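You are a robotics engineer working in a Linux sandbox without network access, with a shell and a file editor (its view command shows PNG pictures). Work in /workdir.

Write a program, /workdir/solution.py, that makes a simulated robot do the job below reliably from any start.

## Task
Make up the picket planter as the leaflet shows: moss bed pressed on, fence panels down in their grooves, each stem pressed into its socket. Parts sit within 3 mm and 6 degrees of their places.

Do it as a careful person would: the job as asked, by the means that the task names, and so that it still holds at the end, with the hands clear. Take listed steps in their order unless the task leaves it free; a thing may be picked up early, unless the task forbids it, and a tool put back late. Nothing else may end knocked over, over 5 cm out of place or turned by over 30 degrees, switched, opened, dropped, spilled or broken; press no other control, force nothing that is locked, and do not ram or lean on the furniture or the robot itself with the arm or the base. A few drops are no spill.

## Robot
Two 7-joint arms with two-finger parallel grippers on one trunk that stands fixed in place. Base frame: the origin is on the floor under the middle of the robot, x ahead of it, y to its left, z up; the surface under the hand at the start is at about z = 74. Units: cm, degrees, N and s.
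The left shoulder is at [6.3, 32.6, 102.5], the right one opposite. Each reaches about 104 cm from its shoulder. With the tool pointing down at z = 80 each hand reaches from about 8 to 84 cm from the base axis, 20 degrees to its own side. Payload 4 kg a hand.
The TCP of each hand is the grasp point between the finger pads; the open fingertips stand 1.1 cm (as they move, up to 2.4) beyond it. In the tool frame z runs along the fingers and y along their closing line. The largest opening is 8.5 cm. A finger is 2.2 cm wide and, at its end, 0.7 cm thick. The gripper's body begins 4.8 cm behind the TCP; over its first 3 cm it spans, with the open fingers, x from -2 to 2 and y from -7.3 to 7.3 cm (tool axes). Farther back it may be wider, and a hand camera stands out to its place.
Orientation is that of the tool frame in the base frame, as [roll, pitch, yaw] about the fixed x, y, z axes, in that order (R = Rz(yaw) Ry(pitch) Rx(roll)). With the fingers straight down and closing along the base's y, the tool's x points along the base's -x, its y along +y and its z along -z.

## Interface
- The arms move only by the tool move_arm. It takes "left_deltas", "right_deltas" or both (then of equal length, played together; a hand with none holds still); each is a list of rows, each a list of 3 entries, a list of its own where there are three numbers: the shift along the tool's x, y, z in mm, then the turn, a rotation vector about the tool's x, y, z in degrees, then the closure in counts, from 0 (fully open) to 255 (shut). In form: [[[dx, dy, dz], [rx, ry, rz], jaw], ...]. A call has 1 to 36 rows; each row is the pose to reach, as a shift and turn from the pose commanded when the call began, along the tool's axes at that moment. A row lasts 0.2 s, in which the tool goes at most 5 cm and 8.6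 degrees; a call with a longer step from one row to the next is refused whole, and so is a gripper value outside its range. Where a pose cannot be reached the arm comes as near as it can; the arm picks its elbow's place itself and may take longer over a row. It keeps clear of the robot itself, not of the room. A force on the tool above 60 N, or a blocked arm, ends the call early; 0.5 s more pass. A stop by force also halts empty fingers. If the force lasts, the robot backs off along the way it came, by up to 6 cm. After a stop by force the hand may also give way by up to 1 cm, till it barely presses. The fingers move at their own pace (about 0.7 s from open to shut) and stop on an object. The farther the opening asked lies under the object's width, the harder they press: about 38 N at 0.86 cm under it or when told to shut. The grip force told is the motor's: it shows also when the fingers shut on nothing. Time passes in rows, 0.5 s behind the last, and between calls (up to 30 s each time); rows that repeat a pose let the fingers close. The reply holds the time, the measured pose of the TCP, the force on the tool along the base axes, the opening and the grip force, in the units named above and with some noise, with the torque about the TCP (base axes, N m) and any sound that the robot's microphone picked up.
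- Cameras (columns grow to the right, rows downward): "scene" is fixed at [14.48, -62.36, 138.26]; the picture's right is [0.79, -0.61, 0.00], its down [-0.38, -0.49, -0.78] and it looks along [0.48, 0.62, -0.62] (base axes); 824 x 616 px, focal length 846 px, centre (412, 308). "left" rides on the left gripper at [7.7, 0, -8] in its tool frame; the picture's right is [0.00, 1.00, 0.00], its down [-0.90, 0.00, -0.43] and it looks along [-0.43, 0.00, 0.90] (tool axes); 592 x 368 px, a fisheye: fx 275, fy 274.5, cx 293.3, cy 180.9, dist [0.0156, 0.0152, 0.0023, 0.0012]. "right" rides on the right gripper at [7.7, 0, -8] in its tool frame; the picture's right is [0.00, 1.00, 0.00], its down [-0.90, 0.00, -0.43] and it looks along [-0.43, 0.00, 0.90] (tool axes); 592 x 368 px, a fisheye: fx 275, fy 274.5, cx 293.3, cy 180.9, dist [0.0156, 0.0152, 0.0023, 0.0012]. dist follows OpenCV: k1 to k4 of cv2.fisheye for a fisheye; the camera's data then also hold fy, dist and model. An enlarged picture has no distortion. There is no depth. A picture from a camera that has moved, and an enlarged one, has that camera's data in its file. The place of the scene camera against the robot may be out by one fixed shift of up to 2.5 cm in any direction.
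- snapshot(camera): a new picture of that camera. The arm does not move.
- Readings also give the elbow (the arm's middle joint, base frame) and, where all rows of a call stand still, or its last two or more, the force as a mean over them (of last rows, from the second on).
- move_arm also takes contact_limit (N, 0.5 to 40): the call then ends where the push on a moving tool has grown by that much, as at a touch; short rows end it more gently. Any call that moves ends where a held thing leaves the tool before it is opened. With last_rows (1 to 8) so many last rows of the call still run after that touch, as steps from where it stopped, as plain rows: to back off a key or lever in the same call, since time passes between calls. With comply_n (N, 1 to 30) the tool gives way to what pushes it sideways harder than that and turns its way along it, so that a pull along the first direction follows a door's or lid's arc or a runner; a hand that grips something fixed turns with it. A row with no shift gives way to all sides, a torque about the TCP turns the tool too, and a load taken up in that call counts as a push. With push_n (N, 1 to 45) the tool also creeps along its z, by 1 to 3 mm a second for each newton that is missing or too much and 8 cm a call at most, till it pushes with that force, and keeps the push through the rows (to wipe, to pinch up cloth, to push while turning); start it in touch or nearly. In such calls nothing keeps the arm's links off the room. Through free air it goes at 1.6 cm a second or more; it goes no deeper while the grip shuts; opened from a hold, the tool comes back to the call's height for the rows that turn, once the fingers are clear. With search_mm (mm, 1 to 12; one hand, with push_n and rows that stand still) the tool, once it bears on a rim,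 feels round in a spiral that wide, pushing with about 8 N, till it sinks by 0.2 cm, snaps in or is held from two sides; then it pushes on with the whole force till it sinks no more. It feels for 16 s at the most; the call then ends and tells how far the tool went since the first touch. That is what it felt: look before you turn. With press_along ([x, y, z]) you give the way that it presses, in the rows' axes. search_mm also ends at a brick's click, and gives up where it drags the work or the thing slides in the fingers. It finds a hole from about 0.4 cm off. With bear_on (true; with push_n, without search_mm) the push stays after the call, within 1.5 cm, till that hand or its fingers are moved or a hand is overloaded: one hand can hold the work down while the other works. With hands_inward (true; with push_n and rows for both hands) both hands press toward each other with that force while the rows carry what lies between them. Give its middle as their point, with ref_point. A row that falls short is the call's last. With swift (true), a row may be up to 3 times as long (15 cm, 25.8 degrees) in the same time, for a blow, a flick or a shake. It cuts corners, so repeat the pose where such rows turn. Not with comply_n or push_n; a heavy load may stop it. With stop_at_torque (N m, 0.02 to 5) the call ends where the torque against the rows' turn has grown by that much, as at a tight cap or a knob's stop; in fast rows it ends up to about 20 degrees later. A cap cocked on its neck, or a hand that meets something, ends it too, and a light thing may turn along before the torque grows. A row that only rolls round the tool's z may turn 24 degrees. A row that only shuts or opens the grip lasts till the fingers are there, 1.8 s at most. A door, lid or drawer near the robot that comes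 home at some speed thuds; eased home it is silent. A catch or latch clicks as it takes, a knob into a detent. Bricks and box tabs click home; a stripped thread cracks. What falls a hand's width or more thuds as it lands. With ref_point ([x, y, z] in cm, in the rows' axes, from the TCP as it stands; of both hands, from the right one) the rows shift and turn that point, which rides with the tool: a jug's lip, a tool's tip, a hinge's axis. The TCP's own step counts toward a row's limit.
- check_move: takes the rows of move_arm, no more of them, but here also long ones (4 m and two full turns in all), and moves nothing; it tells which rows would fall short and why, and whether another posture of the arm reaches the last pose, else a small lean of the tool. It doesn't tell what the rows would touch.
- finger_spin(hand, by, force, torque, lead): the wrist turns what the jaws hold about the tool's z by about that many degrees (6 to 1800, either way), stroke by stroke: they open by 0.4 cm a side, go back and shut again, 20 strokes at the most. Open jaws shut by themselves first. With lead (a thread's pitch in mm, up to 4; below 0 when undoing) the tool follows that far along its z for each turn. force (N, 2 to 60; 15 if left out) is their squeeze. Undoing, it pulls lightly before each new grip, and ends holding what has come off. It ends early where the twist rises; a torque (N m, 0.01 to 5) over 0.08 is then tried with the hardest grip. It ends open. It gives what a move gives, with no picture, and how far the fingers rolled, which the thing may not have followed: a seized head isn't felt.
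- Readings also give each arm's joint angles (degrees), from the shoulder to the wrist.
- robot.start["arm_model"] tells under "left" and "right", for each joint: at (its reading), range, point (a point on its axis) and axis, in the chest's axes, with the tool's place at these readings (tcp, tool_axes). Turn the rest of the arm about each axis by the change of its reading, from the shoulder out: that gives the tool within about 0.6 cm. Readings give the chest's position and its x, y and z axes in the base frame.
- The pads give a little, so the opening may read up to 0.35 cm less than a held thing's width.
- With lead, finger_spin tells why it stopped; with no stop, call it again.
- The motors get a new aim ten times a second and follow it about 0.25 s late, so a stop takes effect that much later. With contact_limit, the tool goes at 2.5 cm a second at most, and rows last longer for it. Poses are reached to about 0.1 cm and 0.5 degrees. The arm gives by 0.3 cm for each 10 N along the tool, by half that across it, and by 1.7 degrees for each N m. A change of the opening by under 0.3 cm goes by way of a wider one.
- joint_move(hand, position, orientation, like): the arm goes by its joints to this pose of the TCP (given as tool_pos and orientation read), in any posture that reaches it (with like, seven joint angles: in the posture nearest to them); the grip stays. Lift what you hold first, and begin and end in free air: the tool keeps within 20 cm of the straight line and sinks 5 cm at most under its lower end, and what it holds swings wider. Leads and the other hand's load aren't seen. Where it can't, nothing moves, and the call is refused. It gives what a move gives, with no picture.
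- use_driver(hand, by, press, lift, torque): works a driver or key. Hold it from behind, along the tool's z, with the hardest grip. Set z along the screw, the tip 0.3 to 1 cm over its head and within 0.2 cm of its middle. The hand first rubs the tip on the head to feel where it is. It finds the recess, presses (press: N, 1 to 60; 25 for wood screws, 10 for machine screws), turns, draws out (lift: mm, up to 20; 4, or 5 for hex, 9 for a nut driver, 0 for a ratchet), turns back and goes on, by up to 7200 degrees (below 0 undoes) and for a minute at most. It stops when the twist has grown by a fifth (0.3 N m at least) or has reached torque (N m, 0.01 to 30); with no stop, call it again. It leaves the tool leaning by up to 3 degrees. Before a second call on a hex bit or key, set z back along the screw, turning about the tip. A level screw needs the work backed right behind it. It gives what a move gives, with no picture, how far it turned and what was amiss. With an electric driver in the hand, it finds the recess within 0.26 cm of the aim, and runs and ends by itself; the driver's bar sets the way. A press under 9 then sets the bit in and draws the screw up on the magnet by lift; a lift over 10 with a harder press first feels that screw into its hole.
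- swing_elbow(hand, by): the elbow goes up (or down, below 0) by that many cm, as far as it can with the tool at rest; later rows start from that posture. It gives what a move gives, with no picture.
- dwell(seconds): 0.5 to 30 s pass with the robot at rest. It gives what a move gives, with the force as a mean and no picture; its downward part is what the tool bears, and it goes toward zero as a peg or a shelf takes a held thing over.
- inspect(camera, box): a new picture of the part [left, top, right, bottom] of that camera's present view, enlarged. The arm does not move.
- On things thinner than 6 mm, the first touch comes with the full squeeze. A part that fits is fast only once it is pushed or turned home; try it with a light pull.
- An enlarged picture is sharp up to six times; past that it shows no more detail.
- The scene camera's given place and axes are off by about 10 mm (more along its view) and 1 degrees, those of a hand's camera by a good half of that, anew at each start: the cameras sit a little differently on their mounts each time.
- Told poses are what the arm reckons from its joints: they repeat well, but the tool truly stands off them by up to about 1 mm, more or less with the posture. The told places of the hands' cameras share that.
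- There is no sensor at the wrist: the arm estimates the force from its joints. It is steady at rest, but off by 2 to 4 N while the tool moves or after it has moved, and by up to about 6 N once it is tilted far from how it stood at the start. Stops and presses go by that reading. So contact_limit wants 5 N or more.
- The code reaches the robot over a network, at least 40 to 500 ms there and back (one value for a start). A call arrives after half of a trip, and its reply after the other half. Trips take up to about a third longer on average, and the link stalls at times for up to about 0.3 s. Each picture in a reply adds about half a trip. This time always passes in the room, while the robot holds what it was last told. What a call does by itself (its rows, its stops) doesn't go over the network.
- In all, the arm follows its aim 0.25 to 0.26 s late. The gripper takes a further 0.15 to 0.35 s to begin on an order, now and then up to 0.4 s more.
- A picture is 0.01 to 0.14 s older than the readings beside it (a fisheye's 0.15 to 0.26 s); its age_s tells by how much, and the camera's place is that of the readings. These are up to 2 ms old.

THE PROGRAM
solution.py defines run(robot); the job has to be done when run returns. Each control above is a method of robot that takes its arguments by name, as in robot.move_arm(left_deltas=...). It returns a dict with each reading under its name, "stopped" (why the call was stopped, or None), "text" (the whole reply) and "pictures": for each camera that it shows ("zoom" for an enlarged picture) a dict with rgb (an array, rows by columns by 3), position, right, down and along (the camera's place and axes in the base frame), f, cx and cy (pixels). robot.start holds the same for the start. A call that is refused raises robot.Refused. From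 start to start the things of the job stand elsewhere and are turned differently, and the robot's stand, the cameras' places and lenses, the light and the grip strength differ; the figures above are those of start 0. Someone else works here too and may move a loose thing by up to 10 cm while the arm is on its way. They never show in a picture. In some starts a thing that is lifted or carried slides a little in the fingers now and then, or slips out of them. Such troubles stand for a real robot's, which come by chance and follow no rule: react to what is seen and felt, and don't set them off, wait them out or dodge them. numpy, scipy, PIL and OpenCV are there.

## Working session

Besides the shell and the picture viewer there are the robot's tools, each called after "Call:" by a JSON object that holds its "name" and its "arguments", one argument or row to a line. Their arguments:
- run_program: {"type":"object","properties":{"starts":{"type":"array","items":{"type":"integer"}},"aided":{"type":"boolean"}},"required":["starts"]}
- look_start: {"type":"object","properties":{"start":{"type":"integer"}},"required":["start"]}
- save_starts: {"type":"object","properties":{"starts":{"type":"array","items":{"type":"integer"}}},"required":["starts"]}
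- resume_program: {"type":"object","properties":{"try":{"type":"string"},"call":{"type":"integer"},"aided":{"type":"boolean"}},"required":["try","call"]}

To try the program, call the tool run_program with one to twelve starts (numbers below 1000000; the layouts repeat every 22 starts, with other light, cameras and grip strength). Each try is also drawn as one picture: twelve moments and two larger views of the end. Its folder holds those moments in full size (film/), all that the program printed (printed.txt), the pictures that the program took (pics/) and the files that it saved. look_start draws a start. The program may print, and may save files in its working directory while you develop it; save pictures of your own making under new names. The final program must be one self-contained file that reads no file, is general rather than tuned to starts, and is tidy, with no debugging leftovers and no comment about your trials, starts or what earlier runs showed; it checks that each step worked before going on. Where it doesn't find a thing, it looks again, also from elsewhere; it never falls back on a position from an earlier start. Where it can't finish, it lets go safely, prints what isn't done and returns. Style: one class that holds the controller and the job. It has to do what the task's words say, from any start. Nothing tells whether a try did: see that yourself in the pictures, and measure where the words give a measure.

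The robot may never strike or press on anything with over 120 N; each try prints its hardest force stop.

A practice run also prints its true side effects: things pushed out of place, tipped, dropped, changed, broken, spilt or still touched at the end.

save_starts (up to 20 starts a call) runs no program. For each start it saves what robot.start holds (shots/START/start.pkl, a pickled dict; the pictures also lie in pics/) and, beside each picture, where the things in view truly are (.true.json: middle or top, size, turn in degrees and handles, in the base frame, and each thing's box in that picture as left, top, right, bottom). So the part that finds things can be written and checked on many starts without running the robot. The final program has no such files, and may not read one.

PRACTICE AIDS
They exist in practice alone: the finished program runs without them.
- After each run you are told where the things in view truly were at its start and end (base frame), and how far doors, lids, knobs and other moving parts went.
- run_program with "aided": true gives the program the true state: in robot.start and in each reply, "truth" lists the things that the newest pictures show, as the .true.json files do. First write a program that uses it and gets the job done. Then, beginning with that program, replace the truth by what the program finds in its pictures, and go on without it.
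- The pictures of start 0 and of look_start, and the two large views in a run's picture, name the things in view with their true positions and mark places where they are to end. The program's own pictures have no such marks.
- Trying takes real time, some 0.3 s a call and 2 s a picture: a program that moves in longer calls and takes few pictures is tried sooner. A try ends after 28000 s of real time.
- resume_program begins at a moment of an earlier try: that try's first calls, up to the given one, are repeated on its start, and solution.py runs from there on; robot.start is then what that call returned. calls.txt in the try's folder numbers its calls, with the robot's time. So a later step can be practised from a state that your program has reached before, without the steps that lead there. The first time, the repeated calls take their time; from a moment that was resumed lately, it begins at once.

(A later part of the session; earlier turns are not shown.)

```bash
cd /workdir && sed -n 300,600p src/job.py
```

```text
            model = KIT[kind]
            for _ in self.open_seats(kind):
                hidden = [self.fixtures[0], *grown(np.array(self.standing()), 0.2)]
                plans = plan_layers(views, self.board[:2, 3] + (3, 0), (30, 62), 0.4, hidden)
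                on_board = (abs(carry(inv(self.board), plans.grid)[..., :2]) < (13, 42.5)).all(-1)
                for rest in model.rests:
                    upright = rest[2, 2] > 0.7
                    yaws = range(0, 360, 10) if not upright else [0] if model.turns is ANY_TURN else range(0, 180, 5)
                    levels = [TABLE + BOARD] if upright else [TABLE + BOARD, TABLE]
                    poses = [shift(z=z) @ turn(z=yaw) @ rest for z in levels for yaw in yaws]
                    score, pose = scan(plans, model.paint, poses, on_board if "pale" in model.paint else 1)
                    if score > (0.15 if kind in (LONG, SHORT) else 0.27):
                        self.things.append(new_thing(kind, pose))
                        break

    def find_holders(self, views):
        """The rack lies under the panels; a holder spans two tulips and its dark empty hole."""
        plans = plan_layers(views, self.board[:2, 3], (20, 48), 0.2)
        dark = cv2.dilate(plans.layer("dark", TABLE + BOARD + 1.6), np.ones((5, 5)))
        tulips = [thing.pose[:3, 3] for thing in self.things if thing.kind in (RED, YELLOW)]
        for a, b in product(tulips, repeat=2):
            holes = [dark.flat[norm(plans.grid[..., :2] - end[:2], axis=-1).argmin()] for end in (2 * a - b, 2 * b - a)]
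            if 1 < norm(a - b) < 8 and holes[0] >= holes[1]:
                self.fixtures.append(towards(a, Z, a - b) @ block(about(8.6), about(1.3), (-0.2, 1.4)))
        self.fixtures += [thing.pose @ block(about(1.8), about(2), (0, 1.7)) for thing in self.things if thing.kind in (LONG, SHORT)]

    # ------------------------------------------------------------ planning

    def rate(self, hand, thing, grip, poses, rise=LIFT, slack=0.0):
        """How well the hand can take or leave the thing in each of the poses with that grip; -inf where it can't.

        With slack it may graze what stands about by that much.
        """
        tools, obstacles, blocks = poses @ grip.tool, self.obstacles(hand, thing, other_parked=True), gripper(grip.opening)
        obstacles[len(self.ground):] = grown(obstacles[len(self.ground):], -slack)
        stations = np.stack([tools @ shift(z=-back) for back in (0, BACK / 2, BACK)] + [shift(z=rise) @ tools], 1)
        margin = postures(hand, self.shoulder[hand], stations.reshape(-1, 4, 4))[1].reshape(-1, 4).min(1)
        able, merit = margin > 8, np.full(len(poses), -np.inf)
        able[able] = gaps(tools[able, None] @ np.array([*blocks[:4], *gripper(grip.width)[:2]]), obstacles, 0.1) > 0.03
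        if able.any():
            room = self.room_for(hand, stations[able].reshape(-1, 4, 4), blocks[4:], obstacles)[2].reshape(-1, 4).min(1)
            merit[able] = np.where(room > 0.35, np.minimum(margin[able], 25) + 8 * np.minimum(room, 1.5), -np.inf)
        return merit

    def seats_for(self, thing):
        """The poses on the base in which the thing may go next. The far side of the fence comes first."""
        seats = self.open_seats(thing.kind)
        return np.concatenate([seat @ thing.model.turns for seat in seats if seat[0, 3] == seats[0][0, 3]])

    def rate_seats(self, hand, thing, grip, poses):
        """How well the thing, gripped in each of the poses, goes to each of its seats. Tulips keep their heading."""
        goals = self.base.pose @ self.seats_for(thing)
        turning = norm(turn_of((inv(poses)[:, None] @ goals).reshape(-1, 4, 4)), axis=1).reshape(len(poses), -1)
        merit = self.rate(hand, thing, grip, goals, thing.model.hover) if grip.firm else -np.inf
        return merit - turning / (2 if thing.kind in (RED, YELLOW) else 30)

    def rate_spots(self, thing):
        """Poses in which the thing would lie clear on the board, and how well it gets from each to a seat."""
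        spots = np.array([self.board @ shift(x, y) @ turn(z=yaw) @ thing.model.rests[-1] @ half for half in HALF_TURNS
                          for x in range(-12, 13, 4) for y in range(-36, 37, 8) for yaw in range(0, 360, 30)])
        blocks = spots[:, None] @ thing.model.blocks
        inside = abs(corners(inv(self.board @ BOARD_TOP) @ blocks)[:, :2]).reshape(len(spots), -1).max(1) < 0.97
        spots = spots[inside][gaps(blocks[inside], np.array([*self.fixtures, *self.standing(thing)])) > 2]
        setters = [SimpleNamespace(hand=hand, grip=grip, merit=self.rate_seats(hand, thing, grip, thing.pose[None]).max() - grip.cost)
                   for hand, grip in product(SIDE, thing.model.grips)]
        onward = np.full(len(spots), -np.inf)
        for way in best_of(setters, 4):
            onward = np.maximum(onward, self.rate(way.hand, thing, way.grip, spots) + way.merit)
        onward = np.tile(onward.reshape(2, -1).max(0), 2) - norm(spots[:, :3, 3] - thing.pose[:3, 3], axis=1) / 8
        return spots[onward > -np.inf], onward[onward > -np.inf]

    def plan(self, thing, slack):
        """The best ways to take the thing so that it can go to a seat, or else to a spot from which it can."""
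        leans = (0, -9, 9) if thing.kind == BED else (0,)
        takes = np.concatenate([thing.model.turns @ nudge_about(2 * Z, (0, 0, 0, 0, lean, 0)) for lean in leans])
        direct, takers = [], []
        for hand, grip in product(SIDE, thing.model.grips):
            take = self.rate(hand, thing, grip, thing.pose @ takes, slack=slack) - grip.cost - 100 * abs(takes[:, 2, 0])
            if take.max() > -np.inf:
                merit = take + self.rate_seats(hand, thing, grip, thing.pose @ takes).max(1)
                direct.append(SimpleNamespace(merit=merit.max(), hand=hand, grip=grip, take=takes[merit.argmax()]))
                takers.append(SimpleNamespace(merit=take.max(), hand=hand, grip=grip, take=takes[take.argmax()]))
        if best_of(direct) or not takers:
            return best_of(direct, 4)
        (spots, onward), takers = self.rate_spots(thing), best_of(takers, 6)
        for way in takers:
            way.merit += np.max(self.rate(way.hand, thing, way.grip, spots) + onward) if len(spots) else -np.inf
        return best_of(takers, 4)


    # ------------------------------------------------------------ handling

    def approach(self, thing, way):
        """Bring the open hand in front of the thing. False where there is no free way."""
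        self.set_fingers(way.hand, way.grip.opening)
        stops = self.way_to(way.hand, thing.pose @ way.take @ way.grip.tool @ shift(z=-BACK))
        return bool(stops) and self.move(way.hand, *stops)

    def pick(self, thing, way):
        """Grip the thing after a last look at it, and lift it."""
        hand, grip, take = way.hand, way.grip, way.take
        view = self.look(hand, corners(grown(thing.pose @ thing.model.blocks, 1)))
        pose, shares = self.fit_thing(thing, [view], [thing.pose], [0.5, 0.5, 0.001, 0.002, 0.002, 2])
        if shares[0] < 0.35 or apart(pose, thing.pose)[0] > 1:
            raise RuntimeError(f"the {thing.kind} is not where it was seen")
        thing.pose, tool = pose, pose @ take @ grip.tool
        if self.move(hand, tool @ shift(z=-5), tool @ shift(z=-0.8), step=0.5, contact_limit=10):
            self.move(hand, tool, step=0.2, contact_limit=8)
        if apart(self.tool(hand), tool)[0] > 0.5:
            self.withdraw(hand)
            raise RuntimeError(f"the fingers met something beside the {thing.kind}")
        self.set_fingers(hand, SHUT)
        if not (0.6 < self.width(hand) / grip.width < 1.4 if grip.firm else 0.35 < self.width(hand) < grip.opening - 0.2):
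            self.set_fingers(hand, grip.opening)
            self.withdraw(hand)
            raise RuntimeError(f"the fingers did not get the {thing.kind}")
        self.held[hand], thing.grip, thing.in_hand = thing, grip, inv(self.tool(hand)) @ pose @ take
        thing.in_hand[1, 3], thing.width = 0, self.width(hand)
        if not self.move(hand, shift(z=LIFT) @ self.tool(hand), step=1):
            raise RuntimeError(f"the {thing.kind} did not come up")

    def bring(self, hand, pose, rise=0.0):
        """The tool pose that has the held thing in the given pose, or above it."""
        return shift(z=rise) @ pose @ inv(self.held[hand].in_hand)

    def withdraw(self, hand):
        self.move(hand, self.tool(hand) @ shift(z=-BACK), step=1.5, contact_limit=20)

    def release(self, hand):
        thing, self.held[hand] = self.held[hand], None
        thing.in_hand = None
        self.set_fingers(hand, thing.grip.opening)
        self.withdraw(hand)

    def lay_down(self, hand):
        """Put the held thing on the board, such that it can be taken anew in a better grip."""
        thing = self.held[hand]
        spots, onward = self.rate_spots(thing)
        spots = spots[ranking(self.rate(hand, thing, thing.grip, spots) + onward)] if len(spots) else ()
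        spot = spots[self.route(hand, *(self.bring(hand, spot, 4) for spot in spots))]
        if self.move(hand, self.bring(hand, spot, 1), contact_limit=8):
            self.move(hand, self.bring(hand, spot, 0.05), step=0.2, contact_limit=6)
        self.release(hand)

    def measure(self, hand, seat, leeway):
        """Look at the held thing and the planter with both cameras.

        Renews how the thing sits in the hand and where the planter stands; gives the seat's pose.
        """
        thing, tool, goal = self.held[hand], self.tool(hand), self.base.pose @ seat
        anchors = [self.base, *self.placed(BED)]
        points = np.vstack([corners(thing.pose @ thing.model.blocks), corners(grown(goal @ thing.model.blocks[:1], 4))])
        views = [self.look(hand, points), self.look(OTHER[hand], points)]

        def sight(view, body):
            def place(p):
                camera = view.camera if view.hand == hand else nudge_about(goal[:3, 3], p[12:]) @ view.camera
                pose = tool @ nudge(p[:6]) @ thing.in_hand if body is thing else nudge_about(goal[:3, 3], p[6:12]) @ body.pose
                return inv(camera) @ pose
            return view, body.model.body, place, None, self.covers(view, body)

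        part, planter = [sight(view, thing) for view in views], [sight(view, body) for view in views for body in anchors]
        loose, arms = thing.model.play, np.array([0.15, 0.15, 0.1, 0.02, 0.02, 0.4, 0.1, 0.1, 0.1, 0.2, 0.2, 0.2])
        found, _ = fit(planter, np.zeros(18), [*loose, *arms], (0.4, 0.25, 0.12))
        starts = product((0, -1.2, 1.2), (0, -0.7, 0.7), (0, -10, 10)) if leeway else [(0, 0, 0)]
        fits = [fit(part, [x, 0, z, 0, tilt, 0, *found[6:]], [*loose, *arms / 100], (0.6, 0.35, 0.2, 0.1)) for x, z, tilt in starts]
        found = max(fits, key=lambda result: np.nansum(result[1]))[0]
        found, shares = fit(part + planter, found, [*loose, *arms / 2], (0.25, 0.15, 0.1, 0.06))
        if not (np.nanmin(shares[:2], initial=1) > 0.3 and shares[1] > 0.3 and np.nanmean(shares[2:]) > 0.3):
            raise RuntimeError(f"the {thing.kind} could not be made out in the hand")
        thing.in_hand = nudge(found[:6]) @ thing.in_hand
        thing.pose = tool @ thing.in_hand
        for body in (self.base, *self.placed()):
            body.pose = nudge_about(goal[:3, 3], found[6:12] * (1, 1, 1, 0, 0, 1)) @ body.pose
        return self.base.pose @ seat

    def seat(self, hand, seats):
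        """Line the held thing up over one of the seats, press it home and let go once it is seen to sit."""
        thing, model = self.held[hand], self.held[hand].model
        seat = seats[self.route(hand, *(self.bring(hand, goal, model.hover) for goal in self.base.pose @ seats))]
        goal = self.base.pose @ seat
        tool = self.bring(hand, goal)
        sides = [cos(35) * side * tool[:3, 1] + sin(35) * Z for side in (-1, 1)]
        keep_out = grown(np.concatenate([tool @ shift(z=-back) @ gripper(thing.grip.opening) for back in (0, BACK)]), 1.5)
        self.aim_camera(OTHER[hand], corners(shift(z=model.entry) @ goal @ model.blocks[:1]), sides, keep_out=keep_out[6:])
        for attempt in range(3):
            goal = self.measure(hand, seat, attempt == 0)
            miss = misplacement(thing.pose, shift(z=model.hover) @ goal, model)
            self.move(hand, self.bring(hand, goal, model.hover))
            if miss < 0.4:
                break
        for _ in range(5):
            self.move(hand, self.bring(hand, goal, model.entry), step=0.5, contact_limit=8)
            if misplacement(thing.pose, shift(z=thing.pose[2, 3] - goal[2, 3]) @ goal, model) < 0.07:
                break
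        self.heard = ""
        for force in (13, 20) if model.snaps else (6, 9):
            self.press(hand, goal, force)
            goal = self.measure(hand, seat, False)
            if misplacement(thing.pose, goal, model) < 0.28 and ("snap" in self.heard or not model.snaps):
                break
        else:
            self.move(hand, self.bring(hand, goal, model.hover), step=0.5)
            raise RuntimeError(f"the {thing.kind} did not go home")
        thing.seat = seat
        self.release(hand)
        thing.pose = self.base.pose @ seat

    def press(self, hand, goal, force):
        """Push the held thing down to its seat, till it resists by that force, and ease off."""
        model, idle = self.held[hand].model, self.readings[hand + "_contact_force"][2]
        rise = min(0.6, self.held[hand].pose[2, 3] - goal[2, 3])
        if self.move(hand, self.bring(hand, goal, rise), step=0.25, contact_limit=force):
            self.move(hand, self.bring(hand, goal, -0.05 * force if model.snaps else -0.1), step=0.07, contact_limit=force)
        surplus = self.readings[hand + "_contact_force"][2] - idle - 3
        if surplus > 0:
            self.move(hand, shift(z=0.03 * surplus) @ self.tool(hand))

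    # ------------------------------------------------------------ the steps

    def prepare(self):
        for hand in SIDE:
            self.swing(hand, self.parking(hand))
        self.find_base()
        for hand in SIDE:
            self.swing(hand, self.parking(hand))
            if not self.calibrate(hand):
                raise RuntimeError(f"the {hand} camera could not be calibrated")
        views = self.survey()
        self.find_room(views)
        self.find_parts(views)
        self.find_holders(views)
        self.locate(self.base)

    def fetch(self, kind):
        """Pick up a loose part of that kind; gives the hand that holds it."""
        loose = [thing for thing in self.things if thing.kind == kind and thing.seat is None]
        for slack, thing in product((0, 0.25, 0.5), loose):
            if not slack and thing.pose[2, 2] < 0.999:
                self.locate(thing)
            for way in self.plan(thing, slack):
                self.park(OTHER[way.hand])
                if self.approach(thing, way):
                    self.pick(thing, way)
                    return way.hand
        raise RuntimeError(f"no {kind} can be taken")

    def add(self, kind):
        """Bring one more part of a kind to its seat, or nearer to it."""
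        hand = next((hand for hand in SIDE if self.held[hand]), None) or self.fetch(kind)
        thing = self.held[hand]
        seats = self.seats_for(thing)[ranking(self.rate_seats(hand, thing, thing.grip, thing.pose[None])[0])]
        if len(seats):
            self.seat(hand, seats)
        else:
            self.lay_down(hand)

    def retreat(self, hand):
        """Park the hand in the planned posture; where no way is found, it goes straight up first."""
        try:
            self.park(hand)
        except RuntimeError:
            self.move(hand, shift(z=max(0, TABLE + 28 - self.tool(hand)[2, 3])) @ self.tool(hand), contact_limit=20)
        self.swing(hand, self.parking(hand))

    def recover(self, attempt):
        """Clear the work and, unless a part is in hand, look for everything anew and from other places."""
        for hand in SIDE:
            self.retreat(hand)
        if self.board is not None and not any(self.held.values()):
            self.find_parts(self.survey((3 * cos(130 * attempt), 5 * sin(130 * attempt))))

    def persist(self, step, *arguments):
        """Try a step till it works out; False if it never does."""
        for attempt in range(TRIES):
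            try:
                if attempt:
                    self.recover(attempt)
                step(*arguments)
                return True
            except (RuntimeError, self.robot.Refused) as trouble:
                print(f"Setback: {trouble}.")
        return False

    def run(self):
        going = self.persist(self.prepare)
        for kind in SEATS:
            for _ in range(3 * len(SEATS[kind])):
                if going and self.open_seats(kind):
                    going = self.persist(self.add, kind)
            going = going and not self.open_seats(kind)
        for hand in SIDE:
            self.retreat(hand)
        missing = [f"{len(self.open_seats(kind))} x {kind}" for kind in SEATS if self.open_seats(kind)]
        print("Not done: " + ", ".join(missing) if missing else "The planter is made up.")


def run(robot):
    PlanterJob(robot).run()
```

```bash
cd /workdir && cat fake.py rep.py t.py; ls start0/pics; ls runs/015_start54; cat shots/0/pics/000_scene.true.json | head -c 1500
```

```text
from dev import *
class Fake(PlanterJob):
    def __init__(s,n,verbose=False,seed=0):
        s.verbose=verbose; T=truth(n); s.t=0; s.calls=0; s.notes=[]; s.rng=np.random.default_rng(n+100*seed)
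        start=pickle.load(open('shots/0/start.pkl','rb'))
        class R: pass
        r=R(); r.start=start; r.Refused=KeyError; super().__init__(r); s.readings=dict(start); s.readings['stopped']=None; s.T=T; s.n=n; s.seed=seed
    def put(s,hand,pose):
        q,m,e=postures(hand,s.shoulder[hand],pose[None]); R=s.readings
        R[hand+'_tool_pos']=pose[:3,3].copy(); R[hand+'_orientation']=Rotation.from_matrix(pose[:3,:3]).as_euler('xyz',degrees=True); R[hand+'_elbow']=e[0]; R[hand+'_joint angles']=q[0]
        w=s.opening[hand]
        if w==SHUT: w=s.held[hand].grip.width if s.held[hand] else s.want
        R[hand+'_gripper_width']=w; R['text']='heard: snap'; s.take_readings(R); return m[0]
    want=0
    def command(s,hand,steps,**o):
        d=norm(np.diff(np.r_[[[0,0,0]],np.array(steps)[:,:3,3]],axis=0),axis=1)
        s.t+=(np.maximum(d/2.5,.2).sum() if o else .2*len(steps))+.65; s.calls+=1
        assert len(steps)<=36 and d.max()<5
        s.put(hand,s.tool(hand)@steps[-1])
    def swing(s,hand,goal): s.put(hand,goal); s.t+=5
    def look(s,hand,points=None): s.t+=.1; return SimpleNamespace(hand=hand)
    def fit_thing(s,thing,views,guesses,spread,*a,**k): return thing.pose,np.ones(len(views))
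    def measure(s,hand,seat,leeway): s.t+=1; return s.base.pose@seat
    def press(s,hand,goal,force): s.move(hand,s.bring(hand,goal)); s.t+=5
    def pick(s,thing,w):
        s.want=w.grip.width; s.notes.append(f"{thing.kind[0]}{w.hand[0].upper()}{w.merit:.0f}")
        if s.verbose: g=thing.pose@w.take@w.grip.tool; print(round(s.t),thing.kind,thing.pose[:3,3],w.hand,round(w.merit),g[:3,2],'w',w.grip.width,'cost',w.grip.cost)
        super().pick(thing,w)
    def lay_down(s,hand): s.notes[-1]+='*'; super().lay_down(hand)
    def find_parts(s,views): pass
    def survey(s,*a): s.t+=70
    def inspect_planter(s,*a): return []
    def prepare(s):
        seen=[]; L=None
        b=[t for t in s.T if t['name']=='planter base'][0]['centre']; B=shift(b[0],b[1],75.2)
        s.base=new_thing(BASE,B); s.things=[s.base]
        for t in s.T:
            c=np.array(t['centre']); nm=t['name']
            if any(nm==a and norm(c-p)<1 for a,p in seen): continue
            seen.append((nm,c))
            if 'leaflet' in nm: L=shift(c[0],c[1],74)@turn(z=t['yaw']+90)@shift(-9.65)
            elif nm==BED: s.things.append(new_thing(BED,shift(c[0],c[1],75.2)@turn(z=(t['yaw']+180)%180-90)))
            elif 'panel' in nm: s.things.append(new_thing(LONG if 'long' in nm else SHORT,shift(c[0],c[1],75.2)))
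            elif 'tulip' in nm: s.things.append(new_thing(nm,shift(c[0],c[1],75.4)))
            elif nm==TUFT: s.things.append(new_thing(nm,shift(*c)@turn(z=t['yaw']-90)@turn(y=t['tilt'])@turn(z=180)@shift(z=-4.95)))
        if L is None: L=B@shift(s.rng.uniform(27,30),s.rng.uniform(-5,12),-1.2)@turn(z=s.rng.uniform(-8,8))
        s.board=B@shift(4); s.set_room(L) if hasattr(s,'set_room') else None
        s.ground=[block((0,150),about(150),(0,TABLE)),s.board@BOARD_TOP]
        s.fixtures=[L@turn(y=LEAFLET_LEAN)@block((-.5,5),about(25),(0,31))]+[shift(*s.board[:2,3])@block(about(80),(70*side,90*side),(0,200)) for side in(-1,1)]
        s.fixtures+=[B@shift(x,-31)@block(about(1.3),about(8.6),(0,1.6)) for x in(6,-4.5)]+[t.pose@block(about(1.8),about(2),(0,1.7)) for t in s.things if t.kind in(LONG,SHORT)]
        for h in SIDE: s.put(h,s.parking(h))
        s.t=130
    def add(s,*a):
        try: super().add(*a)
        except RuntimeError as e:
            s.notes.append(f'[{e}]')
            if s.verbose: import traceback; traceback.print_exc()
            raise
def one(n):
    import io,contextlib
    t=time.time(); j=Fake(n)
    try:
        with contextlib.redirect_stdout(io.StringIO()): j.run()
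    except RuntimeError as e: j.notes.append(f'<<{e}>>')
    return f"{n} {len(j.placed())} t={j.t:.0f} cpu={time.time()-t:.0f} "+' '.join(j.notes)
if __name__=='__main__':
    if len(sys.argv)>1: j=Fake(int(sys.argv[1]),True); j.run(); print(j.t,j.notes)
    else:
        from multiprocessing import Pool
        for l in Pool(2).imap(one,range(22)): print(l,flush=True)
from dev import *
import re
def pairs(run):
    L=open(f'runs/{run}/log.txt').read()
    return [(int(a),int(b)) for a,b in re.findall(r'meas \[(\d+), (\d+)\]',L)]
def true_of(v,th):
    T=[t for t in v.state['truth'] or [] if all(w in t['name'] for w in th.kind.split())]
    return min(T,key=lambda t:norm(t['centre']-middle_of(th))) if T else None
def replay(run,a,b,leeway=False):
    V=[view(run,a),view(run,b)]; j=job_at(V[0]); hand=V[0].hand; th=j.held[hand]; it=iter(V); j.look=lambda h,p=None:next(it)
    seat=min((s@t for s in SEATS[th.kind] for t in th.model.turns),key=lambda s:np.dot(apart(j.base.pose@s,th.pose),(1,.02)))
    g=j.measure(hand,seat,leeway); return j,th,g,V
if __name__=='__main__':
    for run in sys.argv[1:]:
        for a,b in pairs(run):
            j,th,g,V=replay(run,a,b); t=true_of(V[1],th)
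            print(run,a,th.kind,(th.pose-g)[:3,3],turn_of(th.pose@inv(g)),'mis',round(misplacement(th.pose,shift(z=th.pose[2,3]-g[2,3])@g,th.model),2),t and t['centre']-middle_of(th))
from dev import *
ims=[]
for r,n in (('015_start48',22),('015_start48',23),('015_start48',53),('015_start48',54)):
    v=view(r,n); j=job_at(v); s=600/max(v.rgb.shape[:2])
    ims.append(overlay(v,j,[t for t in j.things if t.kind==BASE or t.in_hand is not None],s))
out(ims,2)
000_left.json
000_left.png
000_right.json
000_right.png
000_scene.json
000_scene.png
calls.txt
film
film.png
log.txt
pics
printed.txt
solution.py
views
{"time_s": 0.0, "things": [{"name": "long fence panel", "centre": [53.0, 40.5, 78.1], "size": [14.3, 0.3, 5.8], "yaw": 0.0, "tilt": 0, "foot_top_z": [75.2, 81.0], "box": [117, 124, 216, 191]}, {"name": "long fence panel", "centre": [53.0, 36.3, 78.1], "size": [14.3, 0.3, 5.8], "yaw": 0.0, "tilt": 0, "foot_top_z": [75.2, 81.0], "box": [130, 136, 230, 204]}, {"name": "long fence panel", "centre": [53.0, 32.1, 78.1], "size": [14.3, 0.3, 5.8], "yaw": 0.0, "tilt": 0, "foot_top_z": [75.2, 81.0], "box": [144, 148, 246, 217]}, {"name": "long fence panel", "centre": [53.0, 27.9, 78.1], "size": [14.3, 0.3, 5.8], "yaw": 0.0, "tilt": 0, "foot_top_z": [75.2, 81.0], "box": [158, 159, 262, 231]}, {"name": "short fence panel", "centre": [53.0, 23.7, 78.1], "size": [6.3, 0.3, 5.8], "yaw": 0.0, "tilt": 0, "foot_top_z": [75.2, 81.0], "box": [203, 182, 251, 235]}, {"name": "short fence panel", "centre": [53.0, 19.5, 78.1], "size": [6.3, 0.3, 5.8], "yaw": 0.0, "tilt": 0, "foot_top_z": [75.2, 81.0], "box": [219, 196, 269, 246]}, {"name": "moss bed", "centre": [62.6, -5.8, 76.9], "size": [27.6, 5.0, 3.4], "yaw": -89.0, "tilt": 0, "foot_top_z": [75.2, 78.6], "box": [344, 226, 533, 384]}, {"name":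 "red tulip", "centre": [58.0, -24.5, 81.7], "size": [2.7, 2.5, 12.6], "yaw": -90.0, "tilt": 0, "foot_top_z": [75.4, 88.0], "box": [510, 317, 540, 416]}, {"name": "grass tuft", "centre": [73.2, -20.3, 75.7], "size": [3.1, 2.9, 9.9], "yaw": 143.0, "tilt": 94, "foot_top_z": [73.4, 77.9], "box": [566, 306, 610,
```

View /workdir/start0/pics/000_scene.png

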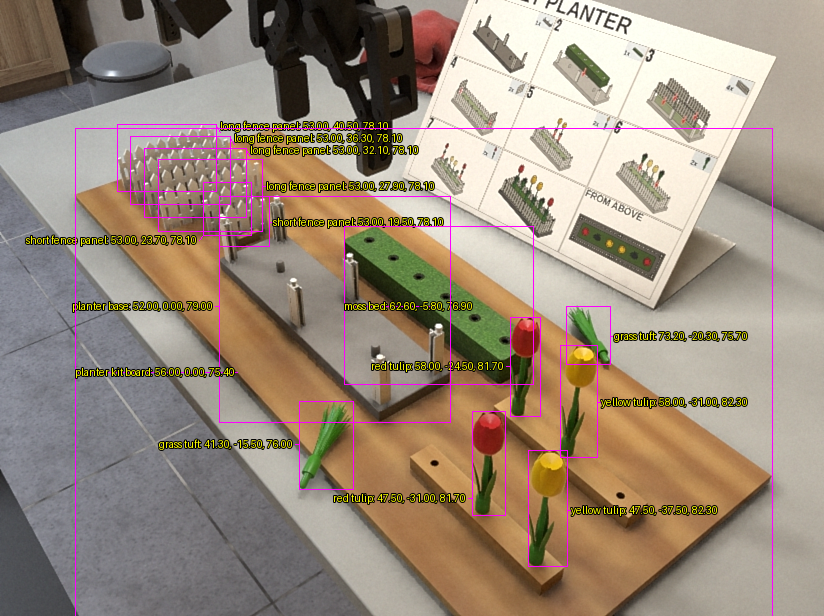

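```bash
cd /workdir && cat runs/015_start54/log.txt | cut -c1-260 | head -150
```

```text
   scan ['pale'] 0.79 [47.2  5.4 75.2]
calibrate left True [-0.59  0.51 -0.12  0.45  0.09 -0.13] [1. 1.] v 4
calibrate right True [-0.38 -0.06  0.93 -0.4   0.36  0.08] [1. 1.] v 6
   scan ['pale'] 0.82 [47.2  4.9 75.2]
   scan ['wood'] 0.67 [51.2  4.9 75.2]
   scan ['green'] 0.78 [60.2 31.7 75.2]
   scan ['green', 'red'] 0.6 [ 42.6 -26.3  75.4]
   scan ['green', 'red'] 0.6 [ 53.  -19.5  75.4]
   scan ['green', 'yellow'] 0.51 [ 42.6 -32.7  75.4]
   scan ['green', 'yellow'] 0.49 [ 53.  -25.9  75.4]
   scan ['green'] 0.7 [34.9   0.17 75.68]
   scan ['green'] 0.66 [ 60.5  -35.83  75.68]
   scan ['pale'] 0.29 [48.2 41.3 75.2]
   scan ['pale'] 0.38 [48.2 37.3 75.2]
   scan ['pale'] 0.36 [48.2 32.9 75.2]
   scan ['pale'] 0.3 [48.2 45.7 75.2]
   scan ['pale'] 0.4 [48.2 28.9 75.2]
   scan ['pale'] 0.35 [48.2 24.5 75.2]
parts [7, 8, 9, 10, 11, 12, 13, 14, 15, 16] 25.9s
     planter base [47.2   4.9  78.98] yaw 0.0 tilt 0.0 
     moss bed [60.2 31.7 76.9] yaw 0.0 tilt 0.0 true d=[-0.5  0.   0. ] yaw 92.0 tilt 0
     red tulip [ 42.6 -26.3  81.7] yaw 0.0 tilt 0.0 true d=[-0.1  0.3  0. ] yaw -90.0 tilt 0
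     red tulip [ 53.  -19.5  81.7] yaw 0.0 tilt 0.0 true d=[0. 0. 0.] yaw -90.0 tilt 0
     yellow tulip [ 42.6 -32.7  82.3] yaw 0.0 tilt 0.0 true d=[-0.1  0.2 -0. ] yaw -90.0 tilt 0
     yellow tulip [ 53.  -25.9  82.3] yaw 0.0 tilt 0.0 true d=[ 0.  -0.1 -0. ] yaw -90.0 tilt 0
     grass tuft [37.35  4.41 76.37] yaw 60.0 tilt 82.0 true d=[-0.25  0.09 -0.07] yaw 155.0 tilt 83
     grass tuft [ 62.95 -31.59  76.37] yaw 60.0 tilt 82.0 true d=[-0.55 -0.31 -0.07] yaw 150.0 tilt 83
     long panel [48.2 41.3 78.2] yaw 0.0 tilt 0.0 true d=[-0.2  0.  -0.1] yaw 0.0 tilt 0
     long panel [48.2 37.3 78.2] yaw 0.0 tilt 0.0 true d=[-0.2 -0.2 -0.1] yaw 0.0 tilt 0
     long panel [48.2 32.9 78.2] yaw 0.0 tilt 0.0 true d=[-0.2  0.  -0.1] yaw 0.0 tilt 0
     long panel [48.2 45.7 78.2] yaw 0.0 tilt 0.0 true d=[-0.2 -0.2 -0.1] yaw 0.0 tilt 0
     short panel [48.2 28.9 78.2] yaw 0.0 tilt 0.0 true d=[-0.2 -0.2 -0.1] yaw 0.0 tilt 0
     short panel [48.2 24.5 78.2] yaw 0.0 tilt 0.0 true d=[-0.2  0.  -0.1] yaw 0.0 tilt 0
  fit [17, 18] l [0.8  0.68] moved [0.31 0.16] planter base [47.    5.03 78.77] yaw 0.2 tilt 0.0 true d=[-0.   -0.03  0.23] yaw -90.0 tilt 0 0.2s
== moss bed call 66 t=210.3 cpu 96
  pick left merit 73.2 w 5 cost 0.8 z [ 0. -0. -1.] x [0. 1. 0.] call 69
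  fit [19] l [0.94] moved [0.53 2.37] moss bed [59.68 31.62 76.9 ] yaw 2.4 tilt 0.0 true d=[ 0.02  0.08 -0.  ] yaw 92.0 tilt 0 0.0s
   #71 move l True {'step': 0.5, 'contact_limit': 10} left [-0.05 -0.    0.05] 0.3 F [-0.8, 0.5, 0.5] w 6.44 
   #72 move l True {'step': 0.2, 'contact_limit': 8} left [0.05 0.04 0.01] 0.3 F [-0.1, 0.8, 0.0] w 6.44 
   shut 5.0 [-0.4, 0.6, -0.2]
  got 5.0
  meas [20, 21] [0.98 0.54 0.58 0.75] grip [ 0.04  0.06 -0.07 -0.01  0.5   0.11] base [-0.    0.    0.08] w [-0.08 -0.02 -0.05] 1.0s
       off [-0.01  0.08  6.67] [ 0.7  -0.01 -0.11] true d=[ 0.01  0.   -0.05] yaw 90.0 tilt 0
   #80 move l True {'step': 0.5, 'contact_limit': 8} left [0.01 0.01 0.01] 0.3 F [-0.6, -0.5, 0.7] w 5.0 
   #81 move l True {'step': 0.25, 'contact_limit': 13} left [ 0.02 -0.    0.05] 0.3 F [0.9, 0.3, 0.6] w 5.0 
   #82 move_arm stopped in row 16 (left hand): the force on the tool changed by as much as was asked; the commanded pose now lies on the row's line, as far along as the tool got ['heard: snap', "stopped in row 16 (left hand): the force on the tool changed by a
   #82 move l False {'step': 0.07, 'contact_limit': 13} left [ 0.04  0.03 -0.86] 0.6 F [-0.8, 0.0, 0.9] w 5.0 
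  pressed left [0.  0.  1.6] z [ 0.01 -0.   -1.  ] heard: snap
  meas [22, 23] [0.92 0.77 0.77 0.84] grip [-0.02  0.03 -0.02 -0.01 -0.46 -0.06] base [-0.03 -0.04  0.15] w [-0.14 -0.03  0.06] 0.2s
       off [0.03 0.   0.09] [ 0.04 -0.32  0.19] true d=[ 0.02  0.01 -0.11] yaw 90.0 tilt 0
== long panel call 86 t=263.4 cpu 98
  pick left merit 70.6 w 0.32 cost 0.0 z [ 0.  0. -1.] x [-1.  0.  0.] call 90
  fit [24] l [0.82] moved [0.21 0.03] long panel [48.   41.27 78.2 ] yaw -0.0 tilt 0.0 true d=[ 0.    0.03 -0.1 ] yaw 0.0 tilt 0 0.1s
   #92 move l True {'step': 0.5, 'contact_limit': 10} left [-0.03 -0.04 -0.04] 0.5 F [-0.3, 0.2, 0.0] w 1.8 
   #93 move l True {'step': 0.2, 'contact_limit': 8} left [ 0.02  0.   -0.  ] 0.2 F [-0.6, 0.6, -0.4] w 1.8 
   shut 0.32 [-0.5, 0.5, -0.6]
  got 0.32
  meas [25, 26] [0.58 0.78 0.81 0.94 0.79 0.76] grip [ 0.1   0.02 -0.11 -0.04 -0.09 -0.17] base [0.03 0.02 0.06] w [-0.14 -0.02  0.09] 1.8s
       off [0.   0.09 6.89] [ 0.01 -0.34  0.09] true d=[ 0.01 -0.   -0.18] yaw -90.0 tilt 0
   #102 move l True {'step': 0.5, 'contact_limit': 8} left [ 0.03 -0.03 -0.02] 0.2 F [-0.9, 0.6, -0.1] w 0.32 
   #103 move l True {'step': 0.25, 'contact_limit': 6} left [-0.01  0.04  0.03] 0.3 F [-1.9, 0.4, -0.3] w 0.32 
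   #104 move l True {'step': 0.07, 'contact_limit': 6} left [-0.01 -0.03 -0.09] 0.1 F [-4.4, 1.3, 1.9] w 0.32 
  pressed left [ 3.6 -7.6  1.6] z [-0.  0. -1.] 
  meas [27, 28] [0.82 0.65 0.89 0.78 0.75 0.82] grip [-0.01  0.02 -0.03  0.02  0.04 -0.07] base [-0.02  0.02  0.  ] w [-0.15  0.02  0.08] 0.3s
       off [ 0.06 -0.01  0.02] [-0.05 -0.02 -0.06] true d=[ 0.07 -0.03 -0.2 ] yaw -90.0 tilt 0
== long panel call 108 t=333.1 cpu 104
  pick left merit 70.6 w 0.32 cost 0.0 z [ 0. -0. -1.] x [1. 0. 0.] call 111
  fit [29] l [0.89] moved [0.31 0.1 ] long panel [48.01 37.06 78.2 ] yaw -0.1 tilt 0.0 true d=[-0.01  0.04 -0.1 ] yaw 0.0 tilt 0 0.0s
   #113 move l True {'step': 0.5, 'contact_limit': 10} left [ 0.05  0.04 -0.  ] 0.2 F [-0.9, 1.0, 0.3] w 1.8 
   #114 move l True {'step': 0.2, 'contact_limit': 8} left [-0.01 -0.01  0.01] 0.4 F [-1.6, 1.6, 0.2] w 1.8 
   shut 0.32 [-1.7, 1.4, 0.3]
  got 0.32
  meas [30, 31] [0.89 0.72 0.89 0.91 0.91 0.95] grip [-0.04 -0.04 -0.11  0.1  -0.08 -0.15] base [ 0.07 -0.06  0.03] w [-0.15 -0.04  0.08] 1.5s
       off [-0.06  0.1   7.01] [ 0.08 -0.1   0.18] true d=[-0.03  0.03 -0.23] yaw -90.0 tilt 0
   #122 move l True {'step': 0.5, 'contact_limit': 8} left [ 0.02  0.03 -0.02] 0.2 F [0.2, -0.9, 1.0] w 0.32 
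   #123 move l True {'step': 0.25, 'contact_limit': 6} left [ 0.02 -0.02 -0.01] 0.5 F [0.3, 0.0, 0.4] w 0.32 
   #124 move l True {'step': 0.07, 'contact_limit': 6} left [-0.02  0.   -0.1 ] 0.1 F [0.0, 1.3, 2.0] w 0.32 
  pressed left [3.6 7.6 1.6] z [ 0.  0. -1.] 
  meas [32, 33] [0.82 0.72 0.8  0.86 0.95 0.82] grip [-0.04  0.    0.01  0.04 -0.01  0.22] base [0.01 0.02 0.04] w [-0.15 -0.02  0.06] 0.3s
       off [ 0.02  0.01 -0.05] [-0.   -0.14 -0.01] true d=[-0.02 -0.01 -0.21] yaw -90.0 tilt 0
== long panel call 128 t=385.2 cpu 106
  pick left merit 70.6 w 0.32 cost 0.0 z [ 0. -0. -1.] x [1. 0. 0.] call 131
  fit [34] l [0.82] moved [0.23 0.19] long panel [47.97 32.89 78.2 ] yaw -0.2 tilt 0.0 true d=[ 0.03  0.01 -0.1 ] yaw 0.0 tilt 0 0.0s
   #133 move l True {'step': 0.5, 'contact_limit': 10} left [-0.02  0.02 -0.  ] 0.3 F [0.5, 0.0, -0.2] w 1.8 
   #134 move l True {'step': 0.2, 'contact_limit': 8} left [ 0.04 -0.01 -0.01] 0.4 F [0.2, -0.6, -0.8] w 1.8 
   shut 0.32 [0.2, -0.6, -0.8]
  got 0.32
  meas [35, 36] [0.9  0.84 0.67 0.68 0.87 0.88] grip [-0.07 -0.04 -0.02  0.11  0.1  -0.33] base [ 0.03 -0.03 -0.08] w [-0.12 -0.05  0.03] 1.6s
       off [-0.06  0.07  7.08] [-0.1  -0.41  0.05] true d=[ 0.03  0.06 -0.15] yaw -90.0 tilt 1
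   #142 move l True {'step': 0.5, 'contact_limit': 8} left [ 0.04  0.02 -0.07] 0.1 F [0.6, 0.4, 1.0] w 0.32 
   #143 move l True {'step': 0.25, 'contact_limit': 6} left [-0.02 -0.01  0.06] 0.2 F [-2.6, 0.4, 0.3] w 0.32 
   #144 move l True {'step': 0.07, 'contact_limit': 6} left [ 0.02 -0.02 -0.05] 0.4 F [-1.4, 0.4, 0.4] w 0.32 
  pressed left [-3.6 -7.6  1.6] z [ 0.01  0.   -1.  ] 
  meas [37, 38] [0.81 0.81 0.75 0.65 0.89 0.88] grip [ 0.01  0.02 -0.02  0.01 -0.04 -0.  ] base [-0.02  0.03 -0.01] w [-0.15 -0.02  0.02] 0.3s
       off [ 0.02 -0.03 -0.03] [-0.06 -0.32 -0.08] true d=[ 0.07  0.03 -0.14] yaw -90.0 tilt 0
== long panel call 148 t=438.2 cpu 109
  pick left merit 71.0 w 0.32 cost 0.0 z [ 0. -0. -1.] x [1. 0. 0.] call 151
  fit [39] l [0.88] moved [0.29 0.09] long panel [48.02 45.47 78.2 ] yaw -0.1 tilt 0.0 true d=[-0.02  0.03 -0.1 ] yaw 0.0 tilt 0 0.0s
   #153 move l True {'step': 0.5, 'contact_limit': 10} left [-0.    0.   -0.04] 0.4 F [-1.0, 0.7, 0.9] w 1.8 
   #154 move l True {'step': 0.2, 'contact_limit': 8} left [-0.05 -0.04 -0.01] 0.5 F [-0.9, 0.9, 0.7] w 1.8 
   shut 0.32 [-1.3, -0.2, 0.8]
  got 0.32
  meas [40, 41] [0.91 0.83 0.64 0.67 0.82 0.93] grip [-0.07 -0.   -0.03  0.09  0.18 -0.06] base [-0.02 -0.04  0.01] w [-0.07 -0.09 -0.05] 1.7s
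       off [-0.12  0.14  6.97] [-0.28  0.01 -0.35] true d=[ 0.02 -0.02 -0.14] yaw -90.0 tilt 0
   #162 move l True {'step': 0.5, 'contact_limit': 8} left [-0.01  0.03 -0.03] 0.5 F [-0.4, 0.6, -1.3] w 0.32 
   #163 move l True {'step': 0.5, 'contact_limit': 8} left [ 0.03 -0.03  0.03] 0.5 F [-0.8, 0.1, -0.8] w 0.32 
   #164 move l True {'step': 0.5, 'contact_limit': 8} left [ 0.01 -0.02 -0.05] 0.4 F [-0.7, 0.8, -1.0] w 0.32 
   #165 move l True {'step': 0.25, 'contact_limit': 6} left [0.02 0.01 0.05] 0.3 F [-1.8, 1.3, -0.3] w 0.32 
   #166 move l True {'step': 0.07, 'contact_limit': 6} left [ 0.02  0.01 -0.04] 0.4 F [-1.1, 1.0, 1.1] w 0.32 
  pressed left [-3.6  7.6  1.6] z [ 0.  0. -1.] 
  meas [42, 43] [0.61 0.73 0.74 0.61 0.83 0.94] grip [-0.03 -0.01 -0.01  0.   -0.27 -0.02] base [0.02 0.05 0.01] w [-0.05 -0.03 -0.03] 0.3s
       off [-0.03 -0.03 -0.06] [-0.    0.01  0.23] true d=[ 0.    0.02 -0.13] yaw -90.0 tilt 0
== short panel call 170 t=495.3 cpu 112
  pick left merit 73.6 w 0.32 cost 0.0 z [ 0. -0. -1.] x [1. 0. 0.] call 173
  fit [44] l [0.67] moved [1.03 1.19] short panel [47.19 28.7  78.2 ] yaw 1.2 tilt 0.0 true d=[ 0.81  0.   -0.1 ] yaw 0.0 tilt 0 0.0s
!!  RuntimeError('the short panel is not where it was seen') call 174 view 44
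   scan ['green', 'red'] 0.59 [ 42.6 -26.3  75.4]
   scan ['green', 'red'] 0.58 [ 53.  -19.5  75.4]
   scan ['green', 'yellow'] 0.51 [ 53.  -25.9  75.4]
   scan ['green', 'yellow'] 0.5 [ 42.6 -32.3  75.4]
   scan ['green'] 0.71 [34.9   0.17 75.68]
   scan ['green'] 0.66 [ 60.5  -35.83  75.68]
   scan ['pale'] 0.32 [48.2 24.5 75.2]
   scan ['pale'] 0.33 [48.2 28.9 75.2]
parts [45, 46, 47, 48, 49, 50, 51, 52, 53, 54] 9.1s
     planter base [47.04  5.02 79.06] yaw 0.2 tilt 0.0 
     moss bed [47.04  5.02 78.58] yaw 0.2 tilt 0.0 true d=[-0.04 -0.02 -0.08] yaw 90.0 tilt 0
     long panel [50.67 -2.57 79.88] yaw 90.2 tilt 0.0 true d=[ 0.03 -0.03 -0.18] yaw -90.0 tilt 0
     long panel [50.62 12.63 79.88] yaw -89.8 tilt 0.0 true d=[-0.02 -0.03 -0.18] yaw -90.0 tilt 0
     long panel [43.47 -2.59 79.88] yaw -89.8 tilt 0.0 true d=[ 0.03 -0.01 -0.18] yaw -90.0 tilt 0
     long panel [43.42 12.61 79.88] yaw -89.8 tilt 0.0 true d=[-0.02 -0.01 -0.18] yaw -90.0 tilt 0
     red tulip [ 42.6 -26.3  81.7] yaw 0.0 tilt 0.0 true d=[-0.1  0.3  0. ] yaw -90.0 tilt 0
     red tulip [ 53.  -19.5  81.7] yaw 0.0 tilt 0.0 true d=[0. 0. 0.] yaw -90.0 tilt 0
     yellow tulip [ 53.  -25.9  82.3] yaw 0.0 tilt 0.0 true d=[ 0.  -0.1 -0. ] yaw -90.0 tilt 0
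     yellow tulip [ 42.6 -32.3  82.3] yaw 0.0 tilt 0.0 true d=[-0.1 -0.2 -0. ] yaw -90.0 tilt 0
     grass tuft [37.35  4.41 76.37] yaw 60.0 tilt 82.0 true d=[-0.25  0.09 -0.07] yaw 155.0 tilt 83
     grass tuft [ 62.95 -31.59  76.37] yaw 60.0 tilt 82.0 true d=[-0.55 -0.31 -0.07] yaw 150.0 tilt 83
     short panel [48.2 24.5 78.2] yaw 0.0 tilt 0.0 true d=[-0.2  0.  -0.1] yaw 0.0 tilt 0
     short panel [48.2 28.9 78.2] yaw 0.0 tilt 0.0 true d=[-0.2 -0.2 -0.1] yaw 0.0 tilt 0
== short panel call 215 t=581.5 cpu 122
  pick left merit 66.4 w 0.32 cost 0.0 z [ 0. -0. -1.] x [1. 0. 0.] call 217
  fit [55] l [0.99] moved [0.24 0.17] short panel [47.96 24.5  78.2 ] yaw -0.2 tilt 0.0 true d=[ 0.04  0.   -0.1 ] yaw 0.0 tilt 0 0.0s
   #219 move l True {'step': 0.5, 'contact_limit': 10} left [-0.09 -0.03  0.01] 0.1 F [0.2, -1.0, -0.6] w 1.76 
   #220 move l True {'step': 0.2, 'contact_limit': 8} left [0.03 0.05 0.02] 0.2 F [0.2, -0.3, -0.6] w 1.76 
   shut 0.32 [0.3, -0.4, -0.8]
  got 0.32
  meas [56, 57] [0.91 0.84 0.86 0.7  0.81 0.74] grip [ 0.03 -0.03  0.02  0.02  0.22  0.08] base [-0.07  0.03 -0.05] w [-0.04  0.03  0.13] 1.3s
       off [0.33 0.05 6.86] [ 0.12 -0.42  0.27] true d=[ 0.07  0.01 -0.1 ] yaw 0.0 tilt 0
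   #228 move l True {'step': 0.5, 'contact_limit': 8} left [-0.05 -0.03 -0.04] 0.3 F [-1.0, -0.1, 0.0] w 0.32 
   #229 move l True {'step': 0.25, 'contact_limit': 6} left [-0.03  0.02  0.03] 0.4 F [-0.6, 0.5, -0.1] w 0.32 
```

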